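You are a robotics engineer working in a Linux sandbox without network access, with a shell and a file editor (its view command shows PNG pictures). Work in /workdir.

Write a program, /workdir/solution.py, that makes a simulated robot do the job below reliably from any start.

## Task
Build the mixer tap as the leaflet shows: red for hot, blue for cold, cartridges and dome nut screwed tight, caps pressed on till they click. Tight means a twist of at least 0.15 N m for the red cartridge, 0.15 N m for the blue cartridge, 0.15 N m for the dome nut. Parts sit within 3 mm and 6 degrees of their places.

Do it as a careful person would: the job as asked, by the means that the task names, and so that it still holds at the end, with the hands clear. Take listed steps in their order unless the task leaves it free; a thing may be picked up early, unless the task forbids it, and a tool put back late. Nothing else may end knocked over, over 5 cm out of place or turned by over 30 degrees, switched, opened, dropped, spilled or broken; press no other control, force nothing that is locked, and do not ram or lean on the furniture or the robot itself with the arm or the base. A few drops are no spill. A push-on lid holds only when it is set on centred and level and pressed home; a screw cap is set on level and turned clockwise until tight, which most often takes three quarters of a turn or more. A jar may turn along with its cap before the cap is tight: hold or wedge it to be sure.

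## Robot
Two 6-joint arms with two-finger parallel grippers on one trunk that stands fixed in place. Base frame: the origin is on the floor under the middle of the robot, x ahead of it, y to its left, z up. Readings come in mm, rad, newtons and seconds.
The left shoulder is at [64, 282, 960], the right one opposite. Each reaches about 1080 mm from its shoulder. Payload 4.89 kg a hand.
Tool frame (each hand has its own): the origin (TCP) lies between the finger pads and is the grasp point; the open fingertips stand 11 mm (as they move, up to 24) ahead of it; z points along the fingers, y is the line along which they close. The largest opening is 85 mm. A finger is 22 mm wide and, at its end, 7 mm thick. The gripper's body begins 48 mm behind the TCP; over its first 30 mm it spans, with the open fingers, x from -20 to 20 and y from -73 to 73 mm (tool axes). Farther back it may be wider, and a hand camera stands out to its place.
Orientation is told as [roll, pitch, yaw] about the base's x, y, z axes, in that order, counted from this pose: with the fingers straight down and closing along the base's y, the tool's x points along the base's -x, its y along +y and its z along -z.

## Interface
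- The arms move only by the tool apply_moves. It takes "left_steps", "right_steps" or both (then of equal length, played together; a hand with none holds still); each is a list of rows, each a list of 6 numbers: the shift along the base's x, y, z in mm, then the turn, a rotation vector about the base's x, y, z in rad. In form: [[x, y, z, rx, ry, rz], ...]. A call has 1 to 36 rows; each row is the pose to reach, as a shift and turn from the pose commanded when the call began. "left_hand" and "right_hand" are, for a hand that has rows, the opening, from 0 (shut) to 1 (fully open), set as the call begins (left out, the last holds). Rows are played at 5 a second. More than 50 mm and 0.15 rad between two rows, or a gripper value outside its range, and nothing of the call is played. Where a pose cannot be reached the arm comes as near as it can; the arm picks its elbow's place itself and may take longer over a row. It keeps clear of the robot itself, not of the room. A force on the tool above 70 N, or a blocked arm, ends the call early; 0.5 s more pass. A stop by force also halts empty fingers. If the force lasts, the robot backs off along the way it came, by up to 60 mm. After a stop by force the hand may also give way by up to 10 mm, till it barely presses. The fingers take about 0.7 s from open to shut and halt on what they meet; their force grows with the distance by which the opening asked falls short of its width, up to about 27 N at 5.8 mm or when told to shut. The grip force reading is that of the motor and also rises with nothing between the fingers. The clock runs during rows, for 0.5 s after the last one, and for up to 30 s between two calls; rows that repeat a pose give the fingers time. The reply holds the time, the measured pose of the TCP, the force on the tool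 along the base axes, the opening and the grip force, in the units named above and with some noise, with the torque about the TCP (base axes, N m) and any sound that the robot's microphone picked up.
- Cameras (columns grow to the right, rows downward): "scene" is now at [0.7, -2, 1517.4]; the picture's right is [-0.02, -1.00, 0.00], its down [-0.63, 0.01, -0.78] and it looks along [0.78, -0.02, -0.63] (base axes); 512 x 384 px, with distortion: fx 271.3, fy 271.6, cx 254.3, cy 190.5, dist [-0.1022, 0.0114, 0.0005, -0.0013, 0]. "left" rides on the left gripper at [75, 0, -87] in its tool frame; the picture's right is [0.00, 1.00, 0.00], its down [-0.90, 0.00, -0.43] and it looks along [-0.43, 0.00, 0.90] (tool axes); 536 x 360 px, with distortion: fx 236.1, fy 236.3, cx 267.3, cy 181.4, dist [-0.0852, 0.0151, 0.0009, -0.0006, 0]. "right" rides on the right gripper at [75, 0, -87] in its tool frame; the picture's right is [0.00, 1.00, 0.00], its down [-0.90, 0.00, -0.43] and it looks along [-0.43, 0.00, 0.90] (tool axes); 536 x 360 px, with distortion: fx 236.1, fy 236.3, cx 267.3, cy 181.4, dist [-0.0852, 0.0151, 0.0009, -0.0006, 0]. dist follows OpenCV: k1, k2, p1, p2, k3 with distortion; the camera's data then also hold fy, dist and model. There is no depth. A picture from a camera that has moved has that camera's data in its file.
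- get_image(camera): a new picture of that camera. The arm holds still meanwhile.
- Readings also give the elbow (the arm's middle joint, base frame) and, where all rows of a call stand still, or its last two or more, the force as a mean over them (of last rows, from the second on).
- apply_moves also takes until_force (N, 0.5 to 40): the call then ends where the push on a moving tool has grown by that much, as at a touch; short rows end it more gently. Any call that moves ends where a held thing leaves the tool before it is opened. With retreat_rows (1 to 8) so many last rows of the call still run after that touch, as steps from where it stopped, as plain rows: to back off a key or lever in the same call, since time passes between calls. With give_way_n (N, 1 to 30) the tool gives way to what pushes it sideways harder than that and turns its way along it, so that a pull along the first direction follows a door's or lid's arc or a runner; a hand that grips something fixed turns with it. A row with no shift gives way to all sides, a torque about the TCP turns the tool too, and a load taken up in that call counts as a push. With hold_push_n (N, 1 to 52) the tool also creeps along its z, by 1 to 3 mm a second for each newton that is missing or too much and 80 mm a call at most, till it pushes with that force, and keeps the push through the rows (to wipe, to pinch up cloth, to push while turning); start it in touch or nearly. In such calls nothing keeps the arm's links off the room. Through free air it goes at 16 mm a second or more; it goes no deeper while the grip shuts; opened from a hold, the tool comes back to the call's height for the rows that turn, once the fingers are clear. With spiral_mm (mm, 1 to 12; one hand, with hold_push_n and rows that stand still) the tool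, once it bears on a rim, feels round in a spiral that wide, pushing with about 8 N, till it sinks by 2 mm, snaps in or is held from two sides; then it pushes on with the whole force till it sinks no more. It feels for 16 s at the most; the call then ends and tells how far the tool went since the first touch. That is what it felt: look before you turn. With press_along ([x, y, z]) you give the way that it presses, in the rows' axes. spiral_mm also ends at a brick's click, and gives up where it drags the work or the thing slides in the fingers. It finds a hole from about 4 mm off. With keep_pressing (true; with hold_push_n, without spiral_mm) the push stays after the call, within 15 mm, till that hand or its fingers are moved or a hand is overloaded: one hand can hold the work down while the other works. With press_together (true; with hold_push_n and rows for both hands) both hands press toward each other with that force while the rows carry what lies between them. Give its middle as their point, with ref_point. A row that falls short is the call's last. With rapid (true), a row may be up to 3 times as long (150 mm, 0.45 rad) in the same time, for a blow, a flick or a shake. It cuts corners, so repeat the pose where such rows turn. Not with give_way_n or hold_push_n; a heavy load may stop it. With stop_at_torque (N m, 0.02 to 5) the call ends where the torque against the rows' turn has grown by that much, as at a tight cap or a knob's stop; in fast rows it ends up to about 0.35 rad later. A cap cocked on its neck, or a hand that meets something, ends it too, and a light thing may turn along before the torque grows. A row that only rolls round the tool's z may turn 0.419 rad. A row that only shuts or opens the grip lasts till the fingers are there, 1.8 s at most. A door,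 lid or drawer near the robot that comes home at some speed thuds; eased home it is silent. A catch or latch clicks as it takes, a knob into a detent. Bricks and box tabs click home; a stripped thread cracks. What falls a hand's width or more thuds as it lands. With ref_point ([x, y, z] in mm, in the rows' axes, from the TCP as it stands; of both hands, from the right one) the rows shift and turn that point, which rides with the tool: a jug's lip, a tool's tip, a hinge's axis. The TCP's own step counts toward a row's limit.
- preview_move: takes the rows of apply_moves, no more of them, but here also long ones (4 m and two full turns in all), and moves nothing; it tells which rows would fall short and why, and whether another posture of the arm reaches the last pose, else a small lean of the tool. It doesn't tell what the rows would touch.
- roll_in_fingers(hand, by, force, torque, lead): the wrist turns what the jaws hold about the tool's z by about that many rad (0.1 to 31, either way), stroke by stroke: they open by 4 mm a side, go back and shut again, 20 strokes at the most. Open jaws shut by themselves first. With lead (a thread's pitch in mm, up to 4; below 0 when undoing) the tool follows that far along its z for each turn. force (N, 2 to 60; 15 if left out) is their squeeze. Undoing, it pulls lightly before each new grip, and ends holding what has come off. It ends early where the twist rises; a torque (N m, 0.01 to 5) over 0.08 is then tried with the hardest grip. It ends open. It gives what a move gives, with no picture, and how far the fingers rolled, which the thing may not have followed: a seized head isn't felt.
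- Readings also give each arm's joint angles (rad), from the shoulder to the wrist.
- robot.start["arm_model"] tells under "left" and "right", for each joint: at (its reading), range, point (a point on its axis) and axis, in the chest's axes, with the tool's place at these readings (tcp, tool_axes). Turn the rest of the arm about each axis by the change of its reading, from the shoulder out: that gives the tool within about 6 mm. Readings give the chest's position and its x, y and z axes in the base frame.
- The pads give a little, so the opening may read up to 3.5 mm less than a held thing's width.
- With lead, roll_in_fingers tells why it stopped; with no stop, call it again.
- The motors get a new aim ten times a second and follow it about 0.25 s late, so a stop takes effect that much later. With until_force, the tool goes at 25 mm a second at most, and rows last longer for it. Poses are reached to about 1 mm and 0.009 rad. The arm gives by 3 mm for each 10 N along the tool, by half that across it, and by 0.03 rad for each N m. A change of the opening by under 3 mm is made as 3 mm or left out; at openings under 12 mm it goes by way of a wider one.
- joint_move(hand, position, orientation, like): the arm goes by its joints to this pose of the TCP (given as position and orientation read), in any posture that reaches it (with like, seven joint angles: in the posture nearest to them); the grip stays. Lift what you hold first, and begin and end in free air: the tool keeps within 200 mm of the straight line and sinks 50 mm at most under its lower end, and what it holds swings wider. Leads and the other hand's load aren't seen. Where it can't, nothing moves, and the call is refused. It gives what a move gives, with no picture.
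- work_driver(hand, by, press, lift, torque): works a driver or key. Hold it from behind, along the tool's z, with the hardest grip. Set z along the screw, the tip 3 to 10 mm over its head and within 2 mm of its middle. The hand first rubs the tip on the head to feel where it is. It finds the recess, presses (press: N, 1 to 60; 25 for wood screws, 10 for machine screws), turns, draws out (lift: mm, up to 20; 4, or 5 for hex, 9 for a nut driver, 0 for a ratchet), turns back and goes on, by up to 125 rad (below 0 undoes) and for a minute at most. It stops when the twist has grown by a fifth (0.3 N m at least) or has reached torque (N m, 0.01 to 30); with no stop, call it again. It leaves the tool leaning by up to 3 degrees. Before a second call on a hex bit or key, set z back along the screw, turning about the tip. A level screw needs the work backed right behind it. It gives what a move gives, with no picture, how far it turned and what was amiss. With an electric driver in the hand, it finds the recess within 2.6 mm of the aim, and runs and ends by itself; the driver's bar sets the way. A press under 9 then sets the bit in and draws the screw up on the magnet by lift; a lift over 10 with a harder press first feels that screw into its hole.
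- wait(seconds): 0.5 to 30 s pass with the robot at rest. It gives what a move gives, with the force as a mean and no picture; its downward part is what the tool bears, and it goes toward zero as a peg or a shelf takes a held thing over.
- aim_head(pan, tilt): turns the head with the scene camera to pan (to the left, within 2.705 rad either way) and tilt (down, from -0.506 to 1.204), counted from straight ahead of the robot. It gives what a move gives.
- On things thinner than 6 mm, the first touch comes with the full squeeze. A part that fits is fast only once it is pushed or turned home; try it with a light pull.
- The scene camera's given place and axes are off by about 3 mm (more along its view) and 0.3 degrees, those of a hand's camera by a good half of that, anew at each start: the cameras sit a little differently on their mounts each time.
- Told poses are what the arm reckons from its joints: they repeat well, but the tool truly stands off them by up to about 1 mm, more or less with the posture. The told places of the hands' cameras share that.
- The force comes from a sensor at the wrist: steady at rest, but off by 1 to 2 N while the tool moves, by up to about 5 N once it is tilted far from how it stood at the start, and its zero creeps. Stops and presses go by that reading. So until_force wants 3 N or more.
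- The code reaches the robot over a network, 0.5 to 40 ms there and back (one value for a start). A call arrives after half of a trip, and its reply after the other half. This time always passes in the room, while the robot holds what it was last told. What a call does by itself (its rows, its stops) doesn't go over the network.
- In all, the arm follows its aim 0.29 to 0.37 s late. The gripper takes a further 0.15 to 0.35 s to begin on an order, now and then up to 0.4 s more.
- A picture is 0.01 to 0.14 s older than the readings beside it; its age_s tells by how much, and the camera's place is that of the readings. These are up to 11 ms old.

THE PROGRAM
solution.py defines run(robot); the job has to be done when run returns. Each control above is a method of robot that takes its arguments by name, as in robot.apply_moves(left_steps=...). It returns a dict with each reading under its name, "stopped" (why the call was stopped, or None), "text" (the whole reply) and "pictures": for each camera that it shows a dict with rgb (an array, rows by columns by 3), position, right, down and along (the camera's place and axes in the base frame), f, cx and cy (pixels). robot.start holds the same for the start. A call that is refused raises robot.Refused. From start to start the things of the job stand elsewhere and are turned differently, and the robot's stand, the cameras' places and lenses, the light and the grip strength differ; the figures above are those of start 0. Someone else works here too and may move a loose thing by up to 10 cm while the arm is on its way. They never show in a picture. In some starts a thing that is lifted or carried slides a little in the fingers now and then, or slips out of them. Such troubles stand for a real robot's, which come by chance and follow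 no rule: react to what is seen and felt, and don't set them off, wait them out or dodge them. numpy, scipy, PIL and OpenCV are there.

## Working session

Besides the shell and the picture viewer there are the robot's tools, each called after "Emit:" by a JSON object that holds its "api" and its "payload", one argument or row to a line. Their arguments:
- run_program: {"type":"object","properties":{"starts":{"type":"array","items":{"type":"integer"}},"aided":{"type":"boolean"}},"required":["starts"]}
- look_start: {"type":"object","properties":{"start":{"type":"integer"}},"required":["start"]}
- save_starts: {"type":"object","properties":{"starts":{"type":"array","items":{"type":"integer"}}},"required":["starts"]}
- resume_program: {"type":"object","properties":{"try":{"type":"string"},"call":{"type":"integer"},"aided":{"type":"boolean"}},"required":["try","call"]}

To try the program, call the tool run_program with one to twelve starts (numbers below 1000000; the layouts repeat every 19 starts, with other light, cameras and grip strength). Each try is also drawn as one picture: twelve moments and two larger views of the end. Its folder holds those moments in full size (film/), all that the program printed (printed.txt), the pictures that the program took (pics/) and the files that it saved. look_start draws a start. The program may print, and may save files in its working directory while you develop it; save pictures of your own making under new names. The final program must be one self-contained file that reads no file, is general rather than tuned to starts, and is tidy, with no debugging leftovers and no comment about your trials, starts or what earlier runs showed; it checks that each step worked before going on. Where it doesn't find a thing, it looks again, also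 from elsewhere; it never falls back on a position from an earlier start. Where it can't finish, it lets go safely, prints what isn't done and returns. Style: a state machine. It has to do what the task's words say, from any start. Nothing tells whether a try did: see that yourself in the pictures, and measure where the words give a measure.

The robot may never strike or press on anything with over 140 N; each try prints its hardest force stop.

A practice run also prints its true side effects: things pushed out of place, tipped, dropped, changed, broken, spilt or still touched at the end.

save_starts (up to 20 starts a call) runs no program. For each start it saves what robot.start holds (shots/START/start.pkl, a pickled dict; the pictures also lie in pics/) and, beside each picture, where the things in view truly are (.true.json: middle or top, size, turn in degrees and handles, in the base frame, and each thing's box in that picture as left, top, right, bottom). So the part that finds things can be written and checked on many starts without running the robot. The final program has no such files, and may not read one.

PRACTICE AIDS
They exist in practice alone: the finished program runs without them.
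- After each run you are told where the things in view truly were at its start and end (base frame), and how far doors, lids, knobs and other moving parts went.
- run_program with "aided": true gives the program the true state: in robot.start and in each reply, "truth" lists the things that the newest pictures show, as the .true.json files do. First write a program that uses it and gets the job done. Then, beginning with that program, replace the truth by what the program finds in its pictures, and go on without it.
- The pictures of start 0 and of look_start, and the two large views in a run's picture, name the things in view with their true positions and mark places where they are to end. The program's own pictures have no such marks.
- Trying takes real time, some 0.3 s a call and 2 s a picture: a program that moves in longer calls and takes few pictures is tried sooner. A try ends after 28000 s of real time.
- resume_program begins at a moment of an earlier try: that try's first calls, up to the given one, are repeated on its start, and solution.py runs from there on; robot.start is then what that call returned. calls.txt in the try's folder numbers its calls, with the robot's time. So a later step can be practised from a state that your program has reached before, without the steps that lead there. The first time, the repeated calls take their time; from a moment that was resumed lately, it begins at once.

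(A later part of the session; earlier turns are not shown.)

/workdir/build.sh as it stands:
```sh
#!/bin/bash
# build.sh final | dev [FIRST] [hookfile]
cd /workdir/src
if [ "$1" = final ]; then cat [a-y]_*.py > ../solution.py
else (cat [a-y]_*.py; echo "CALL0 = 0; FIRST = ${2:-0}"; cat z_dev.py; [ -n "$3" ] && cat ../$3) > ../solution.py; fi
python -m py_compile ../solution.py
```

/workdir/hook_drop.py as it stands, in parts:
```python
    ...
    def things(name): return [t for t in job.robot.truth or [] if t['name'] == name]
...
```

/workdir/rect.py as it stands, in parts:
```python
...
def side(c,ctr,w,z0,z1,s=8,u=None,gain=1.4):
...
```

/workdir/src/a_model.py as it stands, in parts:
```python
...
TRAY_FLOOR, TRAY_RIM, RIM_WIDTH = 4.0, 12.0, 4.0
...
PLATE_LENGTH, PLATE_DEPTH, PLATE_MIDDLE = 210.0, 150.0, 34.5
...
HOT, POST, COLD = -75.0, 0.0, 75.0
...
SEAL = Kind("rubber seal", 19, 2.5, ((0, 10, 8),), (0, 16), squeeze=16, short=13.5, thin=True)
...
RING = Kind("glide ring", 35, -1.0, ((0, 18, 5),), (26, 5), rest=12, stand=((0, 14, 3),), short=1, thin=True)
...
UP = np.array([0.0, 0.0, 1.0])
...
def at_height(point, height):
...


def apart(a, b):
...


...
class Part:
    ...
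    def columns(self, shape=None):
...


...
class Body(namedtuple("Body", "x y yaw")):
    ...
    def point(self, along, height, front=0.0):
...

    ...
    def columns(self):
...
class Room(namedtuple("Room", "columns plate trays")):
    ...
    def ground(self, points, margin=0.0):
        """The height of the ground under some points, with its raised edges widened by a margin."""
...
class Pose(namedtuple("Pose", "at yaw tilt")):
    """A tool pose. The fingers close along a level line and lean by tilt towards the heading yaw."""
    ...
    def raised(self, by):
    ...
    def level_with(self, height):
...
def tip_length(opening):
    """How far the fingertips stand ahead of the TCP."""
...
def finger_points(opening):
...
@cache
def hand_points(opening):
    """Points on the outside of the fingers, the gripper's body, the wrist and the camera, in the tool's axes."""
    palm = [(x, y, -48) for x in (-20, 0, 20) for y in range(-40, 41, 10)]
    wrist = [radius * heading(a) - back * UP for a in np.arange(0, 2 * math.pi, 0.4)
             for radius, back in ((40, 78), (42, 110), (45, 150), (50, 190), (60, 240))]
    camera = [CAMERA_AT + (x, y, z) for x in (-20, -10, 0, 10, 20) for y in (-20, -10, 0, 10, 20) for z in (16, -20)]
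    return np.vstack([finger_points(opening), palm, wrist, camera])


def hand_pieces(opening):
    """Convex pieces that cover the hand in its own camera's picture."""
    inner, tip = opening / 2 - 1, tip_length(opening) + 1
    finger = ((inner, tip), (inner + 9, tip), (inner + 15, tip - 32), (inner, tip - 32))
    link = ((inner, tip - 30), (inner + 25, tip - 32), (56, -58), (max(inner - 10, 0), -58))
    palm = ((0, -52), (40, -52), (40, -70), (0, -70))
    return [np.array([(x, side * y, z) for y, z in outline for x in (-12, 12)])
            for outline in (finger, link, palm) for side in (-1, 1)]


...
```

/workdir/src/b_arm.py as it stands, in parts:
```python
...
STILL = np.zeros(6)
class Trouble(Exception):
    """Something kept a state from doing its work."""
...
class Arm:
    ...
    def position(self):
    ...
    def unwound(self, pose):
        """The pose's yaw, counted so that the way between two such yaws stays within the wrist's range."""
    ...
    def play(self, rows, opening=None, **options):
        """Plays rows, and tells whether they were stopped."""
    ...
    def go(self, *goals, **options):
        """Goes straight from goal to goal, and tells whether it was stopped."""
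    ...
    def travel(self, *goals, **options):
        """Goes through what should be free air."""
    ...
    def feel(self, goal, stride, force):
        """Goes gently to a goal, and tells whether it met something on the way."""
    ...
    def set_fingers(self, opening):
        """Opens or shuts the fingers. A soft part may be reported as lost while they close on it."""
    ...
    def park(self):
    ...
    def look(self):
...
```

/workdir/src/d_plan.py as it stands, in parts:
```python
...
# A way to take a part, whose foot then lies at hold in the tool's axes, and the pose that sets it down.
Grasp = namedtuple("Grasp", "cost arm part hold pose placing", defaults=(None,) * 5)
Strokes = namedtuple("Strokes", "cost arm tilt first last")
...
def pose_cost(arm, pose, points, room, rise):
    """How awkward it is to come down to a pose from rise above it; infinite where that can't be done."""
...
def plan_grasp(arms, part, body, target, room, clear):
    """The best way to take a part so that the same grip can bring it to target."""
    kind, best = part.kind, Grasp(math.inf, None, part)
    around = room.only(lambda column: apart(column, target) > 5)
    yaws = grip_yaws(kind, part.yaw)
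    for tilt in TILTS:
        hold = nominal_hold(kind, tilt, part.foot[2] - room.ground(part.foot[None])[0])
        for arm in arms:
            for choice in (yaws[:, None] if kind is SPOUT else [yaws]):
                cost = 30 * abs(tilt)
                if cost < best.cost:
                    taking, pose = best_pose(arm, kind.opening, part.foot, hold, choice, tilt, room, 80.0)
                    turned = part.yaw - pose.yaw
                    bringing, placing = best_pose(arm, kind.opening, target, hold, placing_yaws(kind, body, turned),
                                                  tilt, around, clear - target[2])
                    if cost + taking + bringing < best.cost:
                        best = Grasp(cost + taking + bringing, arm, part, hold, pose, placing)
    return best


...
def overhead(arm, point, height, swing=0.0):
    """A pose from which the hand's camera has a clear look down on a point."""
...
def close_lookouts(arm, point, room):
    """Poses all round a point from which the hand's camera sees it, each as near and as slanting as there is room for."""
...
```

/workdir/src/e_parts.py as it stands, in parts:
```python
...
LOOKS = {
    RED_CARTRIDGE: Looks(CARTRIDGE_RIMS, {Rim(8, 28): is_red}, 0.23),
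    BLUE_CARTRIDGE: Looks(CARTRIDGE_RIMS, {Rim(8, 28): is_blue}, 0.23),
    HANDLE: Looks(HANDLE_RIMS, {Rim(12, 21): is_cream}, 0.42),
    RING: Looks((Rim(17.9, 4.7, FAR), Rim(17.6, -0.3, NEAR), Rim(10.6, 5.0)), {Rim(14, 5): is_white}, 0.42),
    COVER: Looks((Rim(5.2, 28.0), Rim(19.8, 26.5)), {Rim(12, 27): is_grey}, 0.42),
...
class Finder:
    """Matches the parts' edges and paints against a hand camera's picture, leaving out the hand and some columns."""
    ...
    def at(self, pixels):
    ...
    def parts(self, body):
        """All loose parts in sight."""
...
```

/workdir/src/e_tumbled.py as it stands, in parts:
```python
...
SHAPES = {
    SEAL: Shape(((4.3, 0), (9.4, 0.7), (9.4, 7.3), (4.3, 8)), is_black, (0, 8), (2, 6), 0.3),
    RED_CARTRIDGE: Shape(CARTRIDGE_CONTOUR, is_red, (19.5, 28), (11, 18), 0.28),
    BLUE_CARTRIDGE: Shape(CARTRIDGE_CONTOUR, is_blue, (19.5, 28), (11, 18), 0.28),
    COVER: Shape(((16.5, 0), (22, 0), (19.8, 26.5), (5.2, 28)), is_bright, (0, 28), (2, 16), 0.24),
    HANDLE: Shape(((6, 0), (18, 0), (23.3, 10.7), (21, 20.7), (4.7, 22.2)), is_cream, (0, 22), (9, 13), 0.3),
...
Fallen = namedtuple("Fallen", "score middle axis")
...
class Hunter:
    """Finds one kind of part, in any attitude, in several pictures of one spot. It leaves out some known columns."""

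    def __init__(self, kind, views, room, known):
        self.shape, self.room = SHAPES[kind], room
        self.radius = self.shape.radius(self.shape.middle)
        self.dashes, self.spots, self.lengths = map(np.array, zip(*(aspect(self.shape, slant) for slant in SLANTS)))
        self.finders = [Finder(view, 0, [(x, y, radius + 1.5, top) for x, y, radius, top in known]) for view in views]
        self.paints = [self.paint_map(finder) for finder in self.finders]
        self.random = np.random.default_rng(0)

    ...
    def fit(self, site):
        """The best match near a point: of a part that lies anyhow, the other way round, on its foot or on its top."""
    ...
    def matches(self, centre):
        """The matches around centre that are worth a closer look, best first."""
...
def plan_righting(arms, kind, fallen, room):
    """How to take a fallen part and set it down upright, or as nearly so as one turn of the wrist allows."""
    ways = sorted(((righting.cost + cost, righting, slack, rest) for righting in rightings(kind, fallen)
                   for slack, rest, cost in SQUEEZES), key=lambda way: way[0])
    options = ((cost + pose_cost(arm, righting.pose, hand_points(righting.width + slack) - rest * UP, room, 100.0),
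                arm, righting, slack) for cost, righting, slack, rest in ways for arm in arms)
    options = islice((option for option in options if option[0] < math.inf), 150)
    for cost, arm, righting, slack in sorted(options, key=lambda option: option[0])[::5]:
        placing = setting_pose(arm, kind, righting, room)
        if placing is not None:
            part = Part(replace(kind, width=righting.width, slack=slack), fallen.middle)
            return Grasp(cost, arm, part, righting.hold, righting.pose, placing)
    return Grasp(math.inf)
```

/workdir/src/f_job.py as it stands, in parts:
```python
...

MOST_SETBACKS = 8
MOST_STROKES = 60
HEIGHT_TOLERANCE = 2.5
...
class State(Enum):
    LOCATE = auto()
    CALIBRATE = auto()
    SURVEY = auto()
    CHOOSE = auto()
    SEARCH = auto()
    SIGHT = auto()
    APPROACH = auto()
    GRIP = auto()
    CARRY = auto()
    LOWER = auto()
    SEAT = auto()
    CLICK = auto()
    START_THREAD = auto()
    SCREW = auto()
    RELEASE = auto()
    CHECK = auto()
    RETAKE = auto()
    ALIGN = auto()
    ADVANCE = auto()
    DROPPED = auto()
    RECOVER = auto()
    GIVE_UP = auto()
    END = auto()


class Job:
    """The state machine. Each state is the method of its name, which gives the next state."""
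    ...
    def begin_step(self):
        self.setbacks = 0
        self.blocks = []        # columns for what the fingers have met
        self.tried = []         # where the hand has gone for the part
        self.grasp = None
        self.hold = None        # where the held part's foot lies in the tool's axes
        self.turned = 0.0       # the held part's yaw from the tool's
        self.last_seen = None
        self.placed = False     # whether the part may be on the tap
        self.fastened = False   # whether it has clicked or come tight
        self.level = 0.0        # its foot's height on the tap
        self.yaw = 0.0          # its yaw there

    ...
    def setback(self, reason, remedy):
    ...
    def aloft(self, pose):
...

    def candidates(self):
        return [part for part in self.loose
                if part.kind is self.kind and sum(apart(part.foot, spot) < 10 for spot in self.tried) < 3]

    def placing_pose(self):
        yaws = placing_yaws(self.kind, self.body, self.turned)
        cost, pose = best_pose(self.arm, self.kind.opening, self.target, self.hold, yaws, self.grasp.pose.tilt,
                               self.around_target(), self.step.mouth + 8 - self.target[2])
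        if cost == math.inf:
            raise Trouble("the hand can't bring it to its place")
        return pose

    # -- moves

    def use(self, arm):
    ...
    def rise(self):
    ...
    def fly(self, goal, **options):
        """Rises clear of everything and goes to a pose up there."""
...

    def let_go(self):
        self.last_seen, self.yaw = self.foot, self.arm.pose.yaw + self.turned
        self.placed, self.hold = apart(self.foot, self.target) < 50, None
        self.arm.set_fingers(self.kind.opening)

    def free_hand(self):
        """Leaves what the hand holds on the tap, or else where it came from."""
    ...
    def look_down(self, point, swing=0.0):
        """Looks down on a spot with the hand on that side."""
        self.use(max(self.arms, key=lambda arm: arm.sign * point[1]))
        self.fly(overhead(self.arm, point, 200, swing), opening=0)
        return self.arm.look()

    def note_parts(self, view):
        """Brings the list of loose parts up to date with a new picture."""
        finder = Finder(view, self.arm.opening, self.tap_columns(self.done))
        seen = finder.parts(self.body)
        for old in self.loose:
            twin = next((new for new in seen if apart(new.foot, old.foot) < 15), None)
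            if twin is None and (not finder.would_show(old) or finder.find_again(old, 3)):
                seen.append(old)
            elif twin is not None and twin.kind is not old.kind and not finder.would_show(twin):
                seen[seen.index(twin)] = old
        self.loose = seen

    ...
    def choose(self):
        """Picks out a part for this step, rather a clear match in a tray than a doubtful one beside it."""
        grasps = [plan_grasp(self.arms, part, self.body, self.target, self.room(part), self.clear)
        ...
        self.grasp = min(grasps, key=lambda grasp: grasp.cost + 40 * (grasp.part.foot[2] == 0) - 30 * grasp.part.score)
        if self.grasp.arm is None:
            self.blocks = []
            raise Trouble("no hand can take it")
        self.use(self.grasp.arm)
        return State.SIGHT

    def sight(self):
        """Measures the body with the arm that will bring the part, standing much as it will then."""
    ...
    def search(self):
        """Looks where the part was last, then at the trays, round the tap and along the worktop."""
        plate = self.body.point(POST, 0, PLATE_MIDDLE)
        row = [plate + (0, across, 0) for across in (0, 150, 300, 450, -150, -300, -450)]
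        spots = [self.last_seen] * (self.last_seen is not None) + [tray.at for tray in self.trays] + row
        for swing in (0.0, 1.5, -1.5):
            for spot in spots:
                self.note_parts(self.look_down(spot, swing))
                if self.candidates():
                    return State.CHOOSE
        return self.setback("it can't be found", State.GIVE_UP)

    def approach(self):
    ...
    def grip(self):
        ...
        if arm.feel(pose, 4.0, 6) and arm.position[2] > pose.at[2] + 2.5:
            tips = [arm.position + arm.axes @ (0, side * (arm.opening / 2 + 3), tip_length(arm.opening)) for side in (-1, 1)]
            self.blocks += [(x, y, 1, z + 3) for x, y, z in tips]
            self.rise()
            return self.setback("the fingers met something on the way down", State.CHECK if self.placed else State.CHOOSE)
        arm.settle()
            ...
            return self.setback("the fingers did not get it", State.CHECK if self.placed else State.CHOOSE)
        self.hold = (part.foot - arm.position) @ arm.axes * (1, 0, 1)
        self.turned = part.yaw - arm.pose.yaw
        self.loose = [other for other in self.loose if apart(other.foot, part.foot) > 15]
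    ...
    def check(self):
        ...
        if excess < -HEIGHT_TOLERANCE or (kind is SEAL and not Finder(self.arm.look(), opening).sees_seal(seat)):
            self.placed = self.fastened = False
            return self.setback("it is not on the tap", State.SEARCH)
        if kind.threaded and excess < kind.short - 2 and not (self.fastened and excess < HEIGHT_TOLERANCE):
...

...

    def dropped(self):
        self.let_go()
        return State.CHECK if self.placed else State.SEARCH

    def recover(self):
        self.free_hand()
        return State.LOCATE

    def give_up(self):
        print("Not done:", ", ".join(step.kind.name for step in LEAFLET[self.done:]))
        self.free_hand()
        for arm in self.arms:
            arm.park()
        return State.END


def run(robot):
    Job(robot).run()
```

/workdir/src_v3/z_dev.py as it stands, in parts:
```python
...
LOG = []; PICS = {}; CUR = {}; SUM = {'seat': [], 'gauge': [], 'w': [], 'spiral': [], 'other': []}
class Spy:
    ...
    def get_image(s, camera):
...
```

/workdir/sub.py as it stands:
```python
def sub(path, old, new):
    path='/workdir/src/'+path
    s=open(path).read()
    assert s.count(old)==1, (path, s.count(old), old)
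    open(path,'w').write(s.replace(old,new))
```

```bash
cd /workdir; python - <<'E'
from sub import sub
sub('f_job.py','MOST_SETBACKS = 8','MOST_SETBACKS = 12')
sub('f_job.py','''    DROPPED = auto()
''','''    DROPPED = auto()
    HUNT = auto()
    INSPECT = auto()
    FETCH = auto()
    STAND_UP = auto()
''')
sub('f_job.py','''        self.tried = []         # where the hand has gone for the part
''','''        self.tried = []         # where the hand has gone for the part
        self.hunted = []        # the spots at which it has been looked for as a fallen part
        self.leads = []         # where it may lie
        self.mistaken = []      # where it only seemed to lie
        self.fallen = None      # how it lies
''')
sub('f_job.py','''                if part.kind is self.kind and sum(apart(part.foot, spot) < 10 for spot in self.tried) < 3]
''','''                if part.kind is self.kind and sum(apart(part.foot, spot) < 10 for spot in self.tried) < 3]

    def spots(self):
        """Where to look for a part: where it was last, at the trays, round the tap and along the worktop."""
        plate = self.body.point(POST, 0, PLATE_MIDDLE)
        row = [plate + (0, across, 0) for across in (0, 150, 300, 450, -150, -300, -450)]
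        return [self.last_seen] * (self.last_seen is not None) + [tray.at for tray in self.trays] + row

    def unhunted(self):
        return [spot for spot in self.spots() if self.kind in SHAPES and all(apart(spot, old) > 40 for old in self.hunted)]
''')
sub('f_job.py','''        self.use(max(self.arms, key=lambda arm: arm.sign * point[1]))
        self.fly(overhead(self.arm, point, 200, swing), opening=0)
        return self.arm.look()
''','''        self.use(max(self.arms, key=lambda arm: arm.sign * point[1]))
        self.fly(overhead(self.arm, point, 200, swing), opening=0)
        return self.arm.look()

    def look_round(self, point):
        """Looks closely at a point from all sides, with the hand on that side."""
        self.use(max(self.arms, key=lambda arm: arm.sign * point[1]))
        views = []
        for pose in close_lookouts(self.arm, point, self.room()):
            self.fly(pose.level_with(max(pose.at[2], self.clear + 50)), opening=0)
            self.arm.travel(pose, stride=20)
            views.append(self.arm.look())
        return views
''')
sub('f_job.py','''        seen = finder.parts(self.body)
''','''        seen = [part for part in finder.parts(self.body)
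                if part.kind.stand or all(apart(part.foot, stand) > stand[2] for stand in self.stands)]
''')
sub('f_job.py','''        if self.grasp.arm is None:
            self.blocks = []
            raise Trouble("no hand can take it")
        self.use(self.grasp.arm)
        return State.SIGHT
''','''        if self.grasp.arm is None:
            self.blocks, self.last_seen = [], self.grasp.part.foot
            self.tried.append(self.last_seen)
            return self.setback("no hand can take it", State.HUNT)
        self.use(self.grasp.arm)
        return State.SIGHT
''')
sub('f_job.py','''        """Looks where the part was last, then at the trays, round the tap and along the worktop."""
        plate = self.body.point(POST, 0, PLATE_MIDDLE)
        row = [plate + (0, across, 0) for across in (0, 150, 300, 450, -150, -300, -450)]
        spots = [self.last_seen] * (self.last_seen is not None) + [tray.at for tray in self.trays] + row
        for swing in (0.0, 1.5, -1.5):
            for spot in spots:
                self.note_parts(self.look_down(spot, swing))
                if self.candidates():
                    return State.CHOOSE
        return self.setback("it can't be found", State.GIVE_UP)
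''','''        """Looks for a part that stands upright. If that has led nowhere, it may have fallen over."""
        if self.setbacks > 2 and self.unhunted():
            return State.HUNT
        for swing in (0.0,) if self.unhunted() else (0.0, 1.5, -1.5):
            for spot in self.spots():
                self.note_parts(self.look_down(spot, swing))
                if self.candidates():
                    return State.CHOOSE
        return State.HUNT if self.unhunted() else self.setback("it can't be found", State.GIVE_UP)
''')
sub('f_job.py','''            self.placed = self.fastened = False
            return self.setback("it is not on the tap", State.SEARCH)''','''            self.placed = self.fastened = False
            return self.setback("it is not on the tap", State.HUNT)''')
sub('f_job.py','''        self.placed, self.hold = apart(self.foot, self.target) < 50, None
''','''        self.placed, self.hold = self.fallen is None and apart(self.foot, self.target) < 50, None
        self.tried, self.hunted, self.leads, self.mistaken, self.fallen = [], [], [], [], None
''')
sub('f_job.py','''        return State.CHECK if self.placed else State.SEARCH

    def recover''','''        return State.CHECK if self.placed else State.HUNT

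    def hunt(self):
        """Looks over the next spot from three sides for the part in any attitude: in the open, and on other things."""
        kind, spot = self.kind, next(iter(self.unhunted()), None)
        if spot is None:
            return State.SEARCH
        self.hunted.append(spot)
        self.loose = [part for part in self.loose if all(apart(part.foot, old) > 10 for old in self.tried)]
        views = [self.look_down(spot, swing) for swing in (-2.0, 0.01, 2.0)]
        if kind.stand and self.grasp is not None and not self.tried:
            found = [Finder(view, 0).matches(kind, self.grasp.part.foot, 2.0, LOOKS[kind].least) for view in views]
            if sum(map(bool, found)) > 1:
                self.loose.append(max(found, key=len)[0])
                return State.CHOOSE
        room = self.room()
        leads = Hunter(kind, views, room, room.columns).matches(spot)[:3] + Hunter(kind, views, room).matches(spot)[:2]
        self.leads = [lead.middle for lead in leads]
        return State.INSPECT

    def inspect(self):
        """Follows up the next lead. A part that stands freely in a tray is taken as usual; any other is fetched."""
        kind, shape = self.kind, SHAPES[self.kind]
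        lead = next((lead for lead in self.leads if all(math.dist(lead, old) > 8 for old in self.mistaken)), None)
        if lead is None:
            return State.HUNT
        views, room = self.look_round(lead), self.room()
        fallen = Hunter(kind, views, room).fit(lead) if views else None
        if fallen is None or fallen.score < shape.least:
            self.mistaken.append(lead)
            return State.INSPECT
        foot = at_height(fallen.middle, TRAY_FLOOR)
        upright = (abs(fallen.axis[2]) if kind in (SEAL, RING) else fallen.axis[2]) > 0.94
        on_floor = abs(fallen.middle[2] - shape.middle - TRAY_FLOOR) < 3 and room.ground(foot[None], kind.width / 2) == TRAY_FLOOR
        if upright and on_floor and all(apart(foot, old) > 10 for old in self.tried):
            self.loose = [part for part in self.loose if apart(part.foot, foot) > 15] + [Part(kind, foot, score=1.0)]
            return State.CHOOSE
        self.fallen = fallen
        return State.FETCH

    def fetch(self):
        """Takes a fallen part between the fingers."""
        fallen = self.fallen
        self.loose = [part for part in self.loose if apart(part.foot, fallen.middle) > self.kind.width / 2]
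        self.grasp = plan_righting(self.arms, self.kind, fallen, self.room())
        self.leads, self.fallen = [fallen.middle, *self.leads], None
        if self.grasp.arm is None:
            self.mistaken += self.leads[:2]
            return self.setback("no hand can take it as it lies", State.INSPECT)
        arm, pose, kind = self.grasp.arm, self.grasp.pose, self.grasp.part.kind
        self.use(arm)
        self.fly(self.aloft(pose), opening=kind.opening)
        if not (arm.feel(pose.raised(12), 5.0, 5) or arm.feel(pose, 1.5, 4)) or arm.position[2] < pose.at[2] + 3.5:
            arm.play([np.r_[max(pose.at[2] + 0.7 - arm.position[2], 0.7) * UP, 0, 0, 0]] * (arm.samples == 0) + [STILL][arm.samples == 0:])
            arm.set_fingers(kind.squeeze)
            if abs(arm.opening + 1 - kind.width) < 5:
                self.hold, self.fallen = self.grasp.hold, fallen
                return State.STAND_UP
            arm.set_fingers(kind.opening)
        self.rise()
        return self.setback("the fingers did not get it as it lies", State.INSPECT)

    def stand_up(self):
        """Lifts the fallen part, turns it upright and sets it down in a tray."""
        arm, pose, height = self.arm, self.grasp.placing, self.clear + 36 + self.kind.height
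        arm.feel(arm.pose.raised(20), 4.0, 8)
        start = arm.pose.level_with(height)
        arm.travel(start, stride=20)
        arm.travel(start._replace(tilt=0.0), pose.level_with(height)._replace(tilt=0.0), pose.level_with(height))
        if not arm.feel(pose.raised(15), 5.0, 5):
            arm.feel(pose, 1.5, 4)
        middle = self.foot
        self.let_go()
        self.rise()
        self.leads = [middle]
        return State.INSPECT

    def recover''')
sub('e_tumbled.py','def __init__(self, kind, views, room, known):','def __init__(self, kind, views, room, known=()):')
E
```

```text
(no output)
```

```bash
cd /workdir; python - <<'E'
from sub import sub
import re
s=open('src/f_job.py').read()
a=s.index('    def dropped(self):'); b=s.index('    def recover(self):')
s=s[:a]+'''    def dropped(self):
        """A part that has left the fingers may have gone onto the tap or back onto its stand, or lie anywhere near."""
        self.let_go()
        over_stand = self.kind.stand and apart(self.last_seen, self.grasp.part.foot) < 10
        return State.CHECK if self.placed else State.SEARCH if over_stand else State.HUNT

    def hunt(self):
        """Looks over the next spot from three sides for the part in any attitude: in the open, and on other things."""
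        kind, spot = self.kind, next(iter(self.unhunted()), None)
        if spot is None:
            return State.SEARCH
        self.hunted.append(spot)
        self.loose = [part for part in self.loose if not self.tries(part.foot)]
        views, room = [self.look_down(spot, swing) for swing in (-2.0, 0.01, 2.0)], self.room()
        leads = Hunter(kind, views, room, room.columns).matches(spot)[:3] + Hunter(kind, views, room).matches(spot)[:2]
        self.leads = [lead.middle for lead in leads]
        return State.INSPECT

    def inspect(self):
        """Follows up the next lead. A part that stands free in a tray is taken as usual; any other is fetched."""
        self.leads = [lead for lead in self.leads if self.tries(lead) < 5 and all(math.dist(lead, old) > 8 for old in self.mistaken)]
        if not self.leads:
            return State.HUNT
        kind, shape, lead, room = self.kind, SHAPES[self.kind], self.leads.pop(0), self.room()
        views = self.look_round(lead)
        self.fallen = Hunter(kind, views, room).fit(lead) if views else Fallen(0.0, lead, UP)
        score, middle, axis = self.fallen
        if score < shape.least:
            self.mistaken.append(lead)
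            return State.INSPECT
        self.last_seen = foot = at_height(middle, TRAY_FLOOR)
        upright = (abs(axis[2]) if kind in (SEAL, RING) else axis[2]) > 0.94
        free = abs(middle[2] - shape.middle - TRAY_FLOOR) < 3 and room.ground(foot[None], kind.width / 2)[0] == TRAY_FLOOR
        if upright and free and not self.tries(foot):
            self.loose.append(Part(kind, foot, score=score))
            return State.CHOOSE
        return self.setback("it does not stand free in a tray", State.FETCH)

    def fetch(self):
        """Takes a fallen part between the fingers."""
        self.grasp = plan_righting(self.arms, self.kind, self.fallen, self.room())
        self.tried.append(self.last_seen)
        if self.grasp.arm is None:
            self.blocks = []
            return self.setback("no hand can take it as it lies", State.INSPECT)
        arm, pose, kind = self.grasp.arm, self.grasp.pose, self.grasp.part.kind
        self.use(arm)
        self.fly(self.aloft(pose), opening=kind.opening)
        if (arm.feel(pose.raised(12), 5.0, 5) or arm.feel(pose, 1.5, 4)) and arm.position[2] > pose.at[2] + 3.5:
            self.note_blocks()
        else:
            arm.set_fingers(kind.squeeze)
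            if abs(arm.opening + 1 - kind.width) < 5:
                self.take(self.grasp.hold)
                return State.STAND_UP
            arm.set_fingers(kind.opening)
        self.hunted = []
        return self.setback("the fingers did not get it as it lies", State.HUNT)

    def stand_up(self):
        """Lifts the fallen part, turns it upright and sets it down in a tray."""
        arm, pose, height = self.arm, self.grasp.placing, self.clear + 36 + self.kind.height
        if arm.feel(arm.pose.raised(20), 4.0, 10):
            self.let_go()
            self.mistaken.append(self.fallen.middle)
            return self.setback("it can't be lifted", State.HUNT)
        start, goal = arm.pose.level_with(height), pose.level_with(height)
        arm.travel(start, stride=20)
        arm.travel(start._replace(tilt=0.0), goal._replace(tilt=0.0), goal)
        if not arm.feel(pose.raised(15), 5.0, 5):
            arm.feel(pose, 1.5, 4)
        self.leads = [self.foot]
        self.let_go()
        return State.INSPECT

'''+s[b:]
open('src/f_job.py','w').write(s)
sub('f_job.py','''        self.placed, self.hold = self.fallen is None and apart(self.foot, self.target) < 50, None
        self.tried, self.hunted, self.leads, self.mistaken, self.fallen = [], [], [], [], None
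''','''        self.placed, self.hold = self.grasp.for_tap and apart(self.foot, self.target) < 50, None
''')
sub('f_job.py','''    def let_go(self):''','''    def take(self, hold):
        """Notes that the fingers hold the part, so that where it has been looked for no longer counts."""
        self.hold, self.tried, self.hunted, self.mistaken = hold, [], [], []

    def note_blocks(self):
        """Notes that the fingertips have met something."""
        arm = self.arm
        tips = [arm.position + arm.axes @ (0, side * (arm.opening / 2 + 3), tip_length(arm.opening)) for side in (-1, 1)]
        self.blocks += [(x, y, 1, z + 3) for x, y, z in tips]

    def let_go(self):''')
sub('f_job.py','''            tips = [arm.position + arm.axes @ (0, side * (arm.opening / 2 + 3), tip_length(arm.opening)) for side in (-1, 1)]
            self.blocks += [(x, y, 1, z + 3) for x, y, z in tips]
            self.rise()
''','''            self.note_blocks()
            self.rise()
''')
sub('f_job.py','self.hold = (part.foot - arm.position) @ arm.axes * (1, 0, 1)\n        self.turned','self.take((part.foot - arm.position) @ arm.axes * (1, 0, 1))\n        self.turned')
sub('f_job.py','''        self.let_go()
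        return self.setback("it can't be lifted", State.SEARCH)''','''        self.let_go()
        self.tried = [part.foot] * MOST_TRIES
        return self.setback("it can't be lifted", State.SEARCH)''')
sub('f_job.py','''    def candidates(self):
        return [part for part in self.loose
                if part.kind is self.kind and sum(apart(part.foot, spot) < 10 for spot in self.tried) < 3]
''','''    def tries(self, point):
        return sum(apart(point, spot) < 10 for spot in self.tried)

    def candidates(self):
        return [part for part in self.loose if part.kind is self.kind and self.tries(part.foot) < MOST_TRIES]
''')
sub('f_job.py','self.tries(lead) < 5','self.tries(lead) < 2 * MOST_TRIES')
sub('f_job.py','MOST_STROKES = 60','MOST_TRIES = 2\nMOST_STROKES = 60')
sub('d_plan.py','"cost arm part hold pose placing", defaults=(None,) * 5','"cost arm part hold pose placing for_tap", defaults=(None,) * 6')
sub('d_plan.py','hold, pose, placing)','hold, pose, placing, True)')
sub('e_tumbled.py','righting.pose, placing)','righting.pose, placing, False)')
sub('e_tumbled.py','''    options = ((cost + pose_cost(arm, righting.pose, hand_points(righting.width + slack) - rest * UP, room, 100.0),
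''','''    options = ((cost + pose_cost(arm, righting.pose, closing_points(righting.width, slack) - rest * UP, room, 100.0),
''')
sub('a_model.py','''@cache
def hand_points(opening):''','''def hand_points(opening):''')
sub('a_model.py','''def hand_pieces(opening):''','''@cache
def closing_points(width, slack):
    """Points of the hand as it comes round a part, and of the fingers when they have closed on it."""
    return np.vstack([hand_points(width + slack), finger_points(width)])


def hand_pieces(opening):''')
E
cat > hook_rec.py <<'E'
def hook(job):
    """drop every part somewhere on its way, let the program recover it, and put it back upright"""
    import random
    rnd = random.Random(SEED + int(abs(job.robot.start['left_position'][0] * 1000 + job.robot.start['right_position'][1] * 77)))
    OUT = SUM['drops'] = []
    carry0, hunt0, inspect0 = Job.carry, Job.hunt, Job.inspect
    def carry(self):
        arm = self.arm
        if OUT and OUT[-1]['step'] == self.done:
            OUT[-1]['ok'] = True; print('   RECOVERED', self.kind.name, self.setbacks)
            part = self.grasp.part
            self.rise(); self.robot.get_image(camera=arm.side)
            self.free_hand(); self.rise(); self.placed = False
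            self.stands += [(*c[:2], c[2], c[3]) for c in part.columns()]; DONE.append(part)
            return nxt(self)
        u = rnd.random()
        goal = self.aloft(self.placing_pose())
        OUT.append(dict(step=self.done, name=self.kind.name, ok=False))
        try:
            self.rise(); s = arm.pose; f = max(0, rnd.uniform(-0.2, 0.85))
            y0, y1 = arm.unwound(s), arm.unwound(goal)
            arm.travel(Pose(s.at + f * (goal.at - s.at), y0 + f * (y1 - y0), s.tilt), stride=20)
            at = self.foot; arm.go(goal if f else s.raised(10), stride=rnd.choice((20, 45)), opening=self.kind.width + 6)
        except Slipped: at = self.foot
        self.setbacks += 1
        self.let_go(); self.last_seen = at; self.placed = False
        return State.SEARCH if self.kind.stand and apart(at, self.grasp.part.foot) < 10 else State.HUNT
    DONE = []
    def nxt(self):
        while True:
            if self.done == 13:
                for a in self.arms: a.park()
                self.robot.get_image(camera='scene')
                return State.END
            self.done += 1; self.begin_step()
            if self.done in STEPS: return State.CHOOSE
    def skip(self):
        print('   FAILED', self.kind.name)
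        self.free_hand(); self.rise()
        return nxt(self)
    def hunt(self):
        if len(self.hunted) >= 3: return skip(self)
        return hunt0(self)
    def inspect(self):
        lead = next((lead for lead in self.leads if self.tries(lead) < 2 * MOST_TRIES and all(math.dist(lead, old) > 8 for old in self.mistaken)), None)
        n0 = len(PICS); room = self.room()
        r = inspect0(self)
        if lead is not None:
            f = self.fallen; c = f.middle + f.axis * (self.kind.height / 2 - SHAPES[self.kind].middle)
            T = [t for i in range(n0, len(PICS)) for t in PICS[i]['truth'] or [] if t['name'] == self.kind.name]
            t = min(T, key=lambda t: math.dist(np.array(t['centre']) - 860 * UP, c), default=None)
            msg = f"   look {self.kind.name} {c.round()} s{f.score:.2f} lean {math.degrees(math.acos(f.axis[2])):.0f} n{len(PICS) - n0}" + (f" | err {math.dist(np.array(t['centre']) - 860 * UP, c):.1f} tilt {t['tilt']}" if t else '')
            LOG.append(msg)
            SUM.setdefault('looks', []).append(dict(step=self.done, name=self.kind.name, lead=list(lead), pics=[n0, len(PICS)], cols=np.array(room.columns).tolist(), msg=msg))
        return r
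    def hunt_log(self):
        n0 = len(PICS); spot = next(iter(self.unhunted()), None)
        r = hunt(self)
        if r is State.INSPECT:
            SUM.setdefault('hunts', []).append(dict(step=self.done, name=self.kind.name, spot=list(spot), pics=[n0, len(PICS)], cols=np.array(self.room().columns).tolist()))
            LOG.append(f"   leads {np.round(self.leads).tolist()}")
        return r
    Job.sight = lambda self: State.APPROACH
    Job.carry = carry; Job.give_up = skip; Job.hunt = hunt_log; Job.inspect = inspect
    Job.tap_columns = lambda self, steps: self.body.columns() + [(*self.body.point(p, 0)[:2], 4, 108) for p in (HOT, COLD)]
    cand0 = Job.candidates
    Job.candidates = lambda self: [p for p in cand0(self) if all(apart(p.foot, d.foot) > 10 for d in DONE)]
    job.done = STEPS[0]
    global print
    print = lambda *a: LOG.append('# ' + ' '.join(map(str, a)))
E
(echo "SEED = 0; STEPS = [0, 2, 4, 6, 8, 10, 13]"; cat hook_rec.py) > hk.py; ./build.sh dev 0 hk.py && echo ok
```

```text
ok
```

```bash
cd /workdir; python - <<'E'
s=open('hook_rec.py').read()
s=s.replace("        u = rnd.random()\n","        DONE.extend(p for p in self.loose if p.kind is self.kind)\n")
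open('hook_rec.py','w').write(s)
E
(echo "SEED = 0; STEPS = [0, 2, 4, 6, 8, 10, 13]"; cat hook_rec.py) > hk.py; ./build.sh dev 0 hk.py && echo ok
```

```text
ok
```

Emit:
{"api": "run_program", "payload": {
  "starts": [30,32,34,35,36,37],
  "aided": true
}}

```text
start 30: the program ran to its end; ended at 1456 s after 701 calls; force stops 0; side effects: mixer nut was dropped, not set down; mixer valve hot was dropped, not set down; mixer cover cold was dropped, not set down; picture: runs/023_start30/film.png
truly, at the start (base frame, mm): mixer body middle [666.0, -15.0, 912.0], turned -84.0 degrees; rubber seal middle [612.0, -228.0, 868.0], turned 180.0 degrees; chrome cover middle [645.0, 320.0, 878.0], turned -180.0 degrees; tap handle middle [735.0, 320.0, 875.0], turned -180.0 degrees; glide ring middle [672.0, -233.0, 874.0], turned 180.0 degrees; rubber seal middle [612.0, -283.0, 868.0], turned 180.0 degrees; chrome cover middle [645.0, 160.0, 878.0], turned -180.0 degrees; tap handle middle [735.0, 160.0, 875.0], turned -180.0 degrees; glide ring middle [672.0, -303.0, 874.0], turned 180.0 degrees; swivel spout middle [732.0, -333.0, 899.0], turned 180.0 degrees; red cartridge middle [735.0, 240.0, 897.0], turned 180.0 degrees; red handle cap middle [611.0, -398.0, 870.0], turned 180.0 degrees; blue cartridge middle [645.0, 240.0, 897.0], turned 180.0 degrees; blue handle cap middle [611.0, -343.0, 870.0], turned 180.0 degrees; dome nut middle [671.0, -373.0, 875.0], turned 180.0 degrees; kitchen scale tare button middle [614.0, 425.0, 879.0], slid to -0.0 (shut 0.0, open 2.0)
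truly, at the end (base frame, mm): mixer body middle [666.0, -15.0, 912.0], turned -84.0 degrees; rubber seal middle [626.0, -255.0, 868.0], turned -178.0 degrees; chrome cover middle [645.0, 320.0, 878.0], turned 180.0 degrees; tap handle middle [735.0, 320.0, 875.0], turned 180.0 degrees; glide ring middle [672.0, -233.0, 874.0], turned 180.0 degrees; rubber seal middle [612.0, -298.0, 868.0], turned -160.0 degrees; chrome cover middle [627.0, 167.0, 878.0], turned -95.0 degrees; tap handle middle [739.0, 162.0, 875.0], turned -177.0 degrees; glide ring middle [689.0, 272.0, 866.0], turned -105.0 degrees; swivel spout middle [732.0, -333.0, 899.0], turned 180.0 degrees; red cartridge middle [688.0, 178.0, 897.0], turned -178.0 degrees; red handle cap middle [626.0, -405.0, 870.0], turned -115.0 degrees; blue cartridge middle [645.0, 240.0, 897.0], turned 180.0 degrees; blue handle cap middle [612.0, -343.0, 870.0], turned 180.0 degrees; dome nut middle [671.0, -375.0, 875.0], turned -165.0 degrees; kitchen scale tare button middle [614.0, 425.0, 879.0], slid to -0.0 (shut 0.0, open 2.0)
truly, parts that move: kitchen scale tare button slides from 0 (shut) to 2 (open) mm: -0 at the start, -0 to -0 on the way, -0 at the end

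start 32: the program ran to its end; ended at 2236 s after 1123 calls; force stops 0; side effects: none; picture: runs/023_start32/film.png
truly, at the start (base frame, mm): mixer body middle [812.0, -28.0, 912.0], turned -93.0 degrees; rubber seal middle [725.0, -195.0, 868.0], turned 180.0 degrees; chrome cover middle [732.0, 306.0, 878.0], turned 180.0 degrees; tap handle middle [822.0, 306.0, 875.0], turned 180.0 degrees; glide ring middle [785.0, -200.0, 874.0], turned 180.0 degrees; rubber seal middle [725.0, -250.0, 868.0], turned 180.0 degrees; chrome cover middle [732.0, 146.0, 878.0], turned 180.0 degrees; tap handle middle [822.0, 146.0, 875.0], turned 180.0 degrees; glide ring middle [785.0, -270.0, 874.0], turned 180.0 degrees; swivel spout middle [845.0, -299.0, 899.0], turned 180.0 degrees; red cartridge middle [822.0, 226.0, 897.0], turned 180.0 degrees; red handle cap middle [725.0, -365.0, 870.0], turned 180.0 degrees; blue cartridge middle [732.0, 226.0, 897.0], turned 180.0 degrees; blue handle cap middle [725.0, -310.0, 870.0], turned 180.0 degrees; dome nut middle [785.0, -340.0, 875.0], turned 180.0 degrees; green tray middle [777.0, 226.0, 866.0], turned -90.0 degrees
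truly, at the end (base frame, mm): mixer body middle [812.0, -28.0, 912.0], turned -93.0 degrees; rubber seal middle [712.0, -184.0, 868.0], turned 175.0 degrees; chrome cover middle [732.0, 306.0, 878.0], turned 180.0 degrees; tap handle middle [822.0, 306.0, 875.0], turned 180.0 degrees; glide ring middle [742.0, -370.0, 866.0], turned -136.0 degrees; chrome cover middle [732.0, 148.0, 878.0], turned -164.0 degrees; tap handle middle [792.0, 168.0, 875.0], turned -97.0 degrees; glide ring middle [837.0, -66.0, 895.0], turned -149.0 degrees; swivel spout middle [883.0, -349.0, 885.0], turned 76.0 degrees; red cartridge middle [822.0, 227.0, 897.0], turned 178.0 degrees; blue cartridge middle [732.0, 226.0, 897.0], turned 180.0 degrees; dome nut middle [841.0, -296.0, 875.0], turned -32.0 degrees; kitchen scale tare button middle [714.0, 425.0, 879.0], slid to -0.0 (shut 0.0, open 2.0); kitchen scale middle [800.0, 480.0, 869.0], turned -90.0 degrees; teal tray middle [790.0, -281.0, 881.0], turned -90.0 degrees
truly, parts that move: kitchen scale tare button slides from 0 (shut) to 2 (open) mm: -0 at the start, -0 to -0 on the way, -0 at the end; top drawer slides from 0 (shut) to 515 (open) mm: -0 at the start, -0 to -0 on the way, -0 at the end

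start 34: the program ran to its end; ended at 1972 s after 924 calls; force stops 0; side effects: mixer nut was dropped, not set down; mixer cover cold was dropped, not set down; mixer valve hot was dropped, not set down; picture: runs/023_start34/film.png
truly, at the start (base frame, mm): mixer body middle [734.0, -41.0, 912.0], turned 175.0 degrees; rubber seal middle [672.0, -220.0, 868.0], turned 179.0 degrees; chrome cover middle [682.0, 312.0, 878.0], turned -180.0 degrees; tap handle middle [772.0, 312.0, 875.0], turned -180.0 degrees; glide ring middle [732.0, -226.0, 874.0], turned 179.0 degrees; rubber seal middle [671.0, -275.0, 868.0], turned 179.0 degrees; chrome cover middle [682.0, 152.0, 878.0], turned -180.0 degrees; tap handle middle [772.0, 152.0, 875.0], turned -180.0 degrees; glide ring middle [731.0, -296.0, 874.0], turned 179.0 degrees; swivel spout middle [791.0, -326.0, 899.0], turned 179.0 degrees; red cartridge middle [772.0, 232.0, 897.0], turned -180.0 degrees; red handle cap middle [670.0, -390.0, 870.0], turned 179.0 degrees; blue cartridge middle [682.0, 232.0, 897.0], turned -180.0 degrees; blue handle cap middle [671.0, -335.0, 870.0], turned 179.0 degrees; dome nut middle [730.0, -366.0, 875.0], turned 179.0 degrees; teal tray middle [736.0, -306.0, 881.0], turned -91.0 degrees
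truly, at the end (base frame, mm): mixer body middle [734.0, -41.0, 912.0], turned 175.0 degrees; rubber seal middle [807.0, -82.0, 903.0], turned 107.0 degrees; chrome cover middle [682.0, 312.0, 878.0], turned -180.0 degrees; tap handle middle [775.0, 272.0, 875.0], turned 179.0 degrees; glide ring middle [732.0, -226.0, 874.0], turned 179.0 degrees; rubber seal middle [671.0, -275.0, 868.0], turned 179.0 degrees; chrome cover middle [694.0, 142.0, 878.0], turned -166.0 degrees; tap handle middle [772.0, 152.0, 875.0], turned -180.0 degrees; glide ring middle [673.0, -214.0, 866.0], turned -134.0 degrees; swivel spout middle [791.0, -326.0, 899.0], turned 179.0 degrees; red cartridge middle [772.0, 232.0, 897.0], turned -179.0 degrees; red handle cap middle [853.0, -168.0, 869.0], turned 0.0 degrees; blue cartridge middle [682.0, 232.0, 897.0], turned -180.0 degrees; blue handle cap middle [671.0, -335.0, 870.0], turned 179.0 degrees; dome nut middle [732.0, -364.0, 875.0], turned -161.0 degrees; kitchen scale middle [750.0, 480.0, 869.0], turned -90.0 degrees
truly, parts that move: kitchen scale tare button slides from 0 (shut) to 2 (open) mm: -0 at the start, -0 to -0 on the way, -0 at the end

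start 35: the program ran to its end; ended at 2347 s after 1089 calls; force stops 0; side effects: none; picture: runs/023_start35/film.png
truly, at the start (base frame, mm): mixer body middle [784.0, -61.0, 912.0], turned -93.0 degrees; rubber seal middle [725.0, -275.0, 868.0], turned 179.0 degrees; chrome cover middle [744.0, 277.0, 878.0], turned 177.0 degrees; tap handle middle [834.0, 272.0, 875.0], turned 177.0 degrees; glide ring middle [785.0, -281.0, 874.0], turned 179.0 degrees; rubber seal middle [723.0, -330.0, 868.0], turned 179.0 degrees; chrome cover middle [736.0, 117.0, 878.0], turned 177.0 degrees; tap handle middle [826.0, 112.0, 875.0], turned 177.0 degrees; glide ring middle [783.0, -351.0, 874.0], turned 179.0 degrees; swivel spout middle [842.0, -382.0, 899.0], turned 179.0 degrees; red cartridge middle [830.0, 192.0, 897.0], turned 177.0 degrees; red handle cap middle [721.0, -445.0, 870.0], turned 179.0 degrees; blue cartridge middle [740.0, 197.0, 897.0], turned 177.0 degrees; blue handle cap middle [722.0, -390.0, 870.0], turned 179.0 degrees; dome nut middle [781.0, -421.0, 875.0], turned 179.0 degrees; kitchen scale tare button middle [714.0, 375.0, 879.0], slid to -0.0 (shut 0.0, open 2.0)
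truly, at the end (base frame, mm): mixer body middle [784.0, -61.0, 912.0], turned -93.0 degrees; chrome cover middle [741.0, 279.0, 878.0], turned 105.0 degrees; tap handle middle [800.0, 253.0, 875.0], turned -132.0 degrees; glide ring middle [785.0, -281.0, 874.0], turned 179.0 degrees; rubber seal middle [725.0, -329.0, 868.0], turned 174.0 degrees; chrome cover middle [736.0, 117.0, 878.0], turned 177.0 degrees; tap handle middle [826.0, 113.0, 875.0], turned 177.0 degrees; glide ring middle [785.0, -450.0, 866.0], turned 55.0 degrees; swivel spout middle [845.0, -383.0, 898.0], turned 177.0 degrees; red cartridge middle [782.0, 164.0, 897.0], turned -29.0 degrees; red handle cap middle [738.0, -449.0, 870.0], turned -48.0 degrees; blue cartridge middle [740.0, 197.0, 897.0], turned 177.0 degrees; blue handle cap middle [722.0, -390.0, 870.0], turned 179.0 degrees; dome nut middle [823.0, -387.0, 875.0], turned -98.0 degrees; kitchen scale tare button middle [714.0, 375.0, 879.0], slid to -0.0 (shut 0.0, open 2.0); kitchen scale middle [800.0, 430.0, 869.0], turned -90.0 degrees
truly, parts that move: kitchen scale tare button slides from 0 (shut) to 2 (open) mm: -0 at the start, -0 to -0 on the way, -0 at the end

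start 36: the program ran to its end; ended at 1909 s after 904 calls; force stops 0; side effects: none; picture: runs/023_start36/film.png
truly, at the start (base frame, mm): mixer body middle [751.0, -122.0, 912.0], turned -96.0 degrees; rubber seal middle [675.0, -295.0, 868.0], turned 180.0 degrees; chrome cover middle [688.0, 227.0, 878.0], turned -179.0 degrees; tap handle middle [778.0, 228.0, 875.0], turned -179.0 degrees; glide ring middle [735.0, -300.0, 874.0], turned 180.0 degrees; rubber seal middle [675.0, -350.0, 868.0], turned 180.0 degrees; chrome cover middle [690.0, 67.0, 878.0], turned -179.0 degrees; tap handle middle [780.0, 68.0, 875.0], turned -179.0 degrees; glide ring middle [735.0, -370.0, 874.0], turned 180.0 degrees; swivel spout middle [795.0, -399.0, 899.0], turned 180.0 degrees; red cartridge middle [779.0, 148.0, 897.0], turned -179.0 degrees; red handle cap middle [675.0, -465.0, 870.0], turned 180.0 degrees; blue cartridge middle [689.0, 147.0, 897.0], turned -179.0 degrees; blue handle cap middle [675.0, -410.0, 870.0], turned 180.0 degrees; dome nut middle [735.0, -440.0, 875.0], turned 180.0 degrees; kitchen scale tare button middle [664.0, 325.0, 879.0], slid to -0.0 (shut 0.0, open 2.0)
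truly, at the end (base frame, mm): mixer body middle [751.0, -122.0, 912.0], turned -96.0 degrees; chrome cover middle [688.0, 227.0, 878.0], turned -179.0 degrees; tap handle middle [778.0, 228.0, 875.0], turned -179.0 degrees; glide ring middle [734.0, -299.0, 874.0], turned 177.0 degrees; rubber seal middle [675.0, -351.0, 868.0], turned -180.0 degrees; chrome cover middle [687.0, 87.0, 878.0], turned 177.0 degrees; tap handle middle [778.0, 52.0, 875.0], turned -169.0 degrees; glide ring middle [731.0, 195.0, 866.0], turned -165.0 degrees; swivel spout middle [795.0, -399.0, 899.0], turned 180.0 degrees; red cartridge middle [747.0, 87.0, 897.0], turned 155.0 degrees; red handle cap middle [674.0, -469.0, 870.0], turned 169.0 degrees; blue cartridge middle [689.0, 147.0, 897.0], turned -180.0 degrees; blue handle cap middle [675.0, -410.0, 870.0], turned 180.0 degrees; dome nut middle [753.0, -332.0, 875.0], turned -162.0 degrees; potato middle [710.0, 590.0, 886.0], turned 180.0 degrees; teal tray middle [740.0, -380.0, 881.0], turned -90.0 degrees
truly, parts that move: kitchen scale tare button slides from 0 (shut) to 2 (open) mm: -0 at the start, -0 to -0 on the way, -0 at the end

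start 37: the program ran to its end; ended at 2206 s after 986 calls; force stops 0; side effects: none; picture: runs/023_start37/film.png
truly, at the start (base frame, mm): mixer body middle [812.0, -16.0, 912.0], turned -93.0 degrees; rubber seal middle [719.0, -192.0, 868.0], turned 179.0 degrees; chrome cover middle [745.0, 320.0, 878.0], turned -180.0 degrees; tap handle middle [835.0, 320.0, 875.0], turned -180.0 degrees; glide ring middle [779.0, -198.0, 874.0], turned 179.0 degrees; rubber seal middle [718.0, -247.0, 868.0], turned 179.0 degrees; chrome cover middle [745.0, 160.0, 878.0], turned -180.0 degrees; tap handle middle [835.0, 160.0, 875.0], turned -180.0 degrees; glide ring middle [777.0, -268.0, 874.0], turned 179.0 degrees; swivel spout middle [837.0, -298.0, 899.0], turned 179.0 degrees; red cartridge middle [835.0, 240.0, 897.0], turned 180.0 degrees; red handle cap middle [716.0, -362.0, 870.0], turned 179.0 degrees; blue cartridge middle [745.0, 240.0, 897.0], turned 180.0 degrees; blue handle cap middle [717.0, -307.0, 870.0], turned 179.0 degrees; dome nut middle [776.0, -338.0, 875.0], turned 179.0 degrees; kitchen scale tare button middle [714.0, 425.0, 879.0], slid to -0.0 (shut 0.0, open 2.0)
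truly, at the end (base frame, mm): mixer body middle [812.0, -16.0, 912.0], turned -93.0 degrees; rubber seal middle [718.0, -187.0, 868.0], turned 165.0 degrees; chrome cover middle [745.0, 320.0, 878.0], turned -180.0 degrees; tap handle middle [835.0, 320.0, 875.0], turned -180.0 degrees; glide ring middle [779.0, -200.0, 874.0], turned 179.0 degrees; rubber seal middle [718.0, -247.0, 868.0], turned 179.0 degrees; chrome cover middle [745.0, 160.0, 878.0], turned -172.0 degrees; tap handle middle [804.0, 183.0, 875.0], turned -87.0 degrees; swivel spout middle [837.0, -298.0, 899.0], turned 179.0 degrees; red cartridge middle [886.0, 124.0, 877.0], turned 55.0 degrees; red handle cap middle [732.0, -369.0, 870.0], turned -160.0 degrees; blue cartridge middle [745.0, 240.0, 897.0], turned -180.0 degrees; blue handle cap middle [717.0, -307.0, 870.0], turned 179.0 degrees; dome nut middle [793.0, -240.0, 879.0], turned -179.0 degrees; kitchen scale tare button middle [714.0, 425.0, 879.0], slid to -0.0 (shut 0.0, open 2.0); kitchen scale middle [800.0, 480.0, 869.0], turned -90.0 degrees
truly, parts that move: kitchen scale tare button slides from 0 (shut) to 2 (open) mm: -0 at the start, -0 to -0 on the way, -0 at the end
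```

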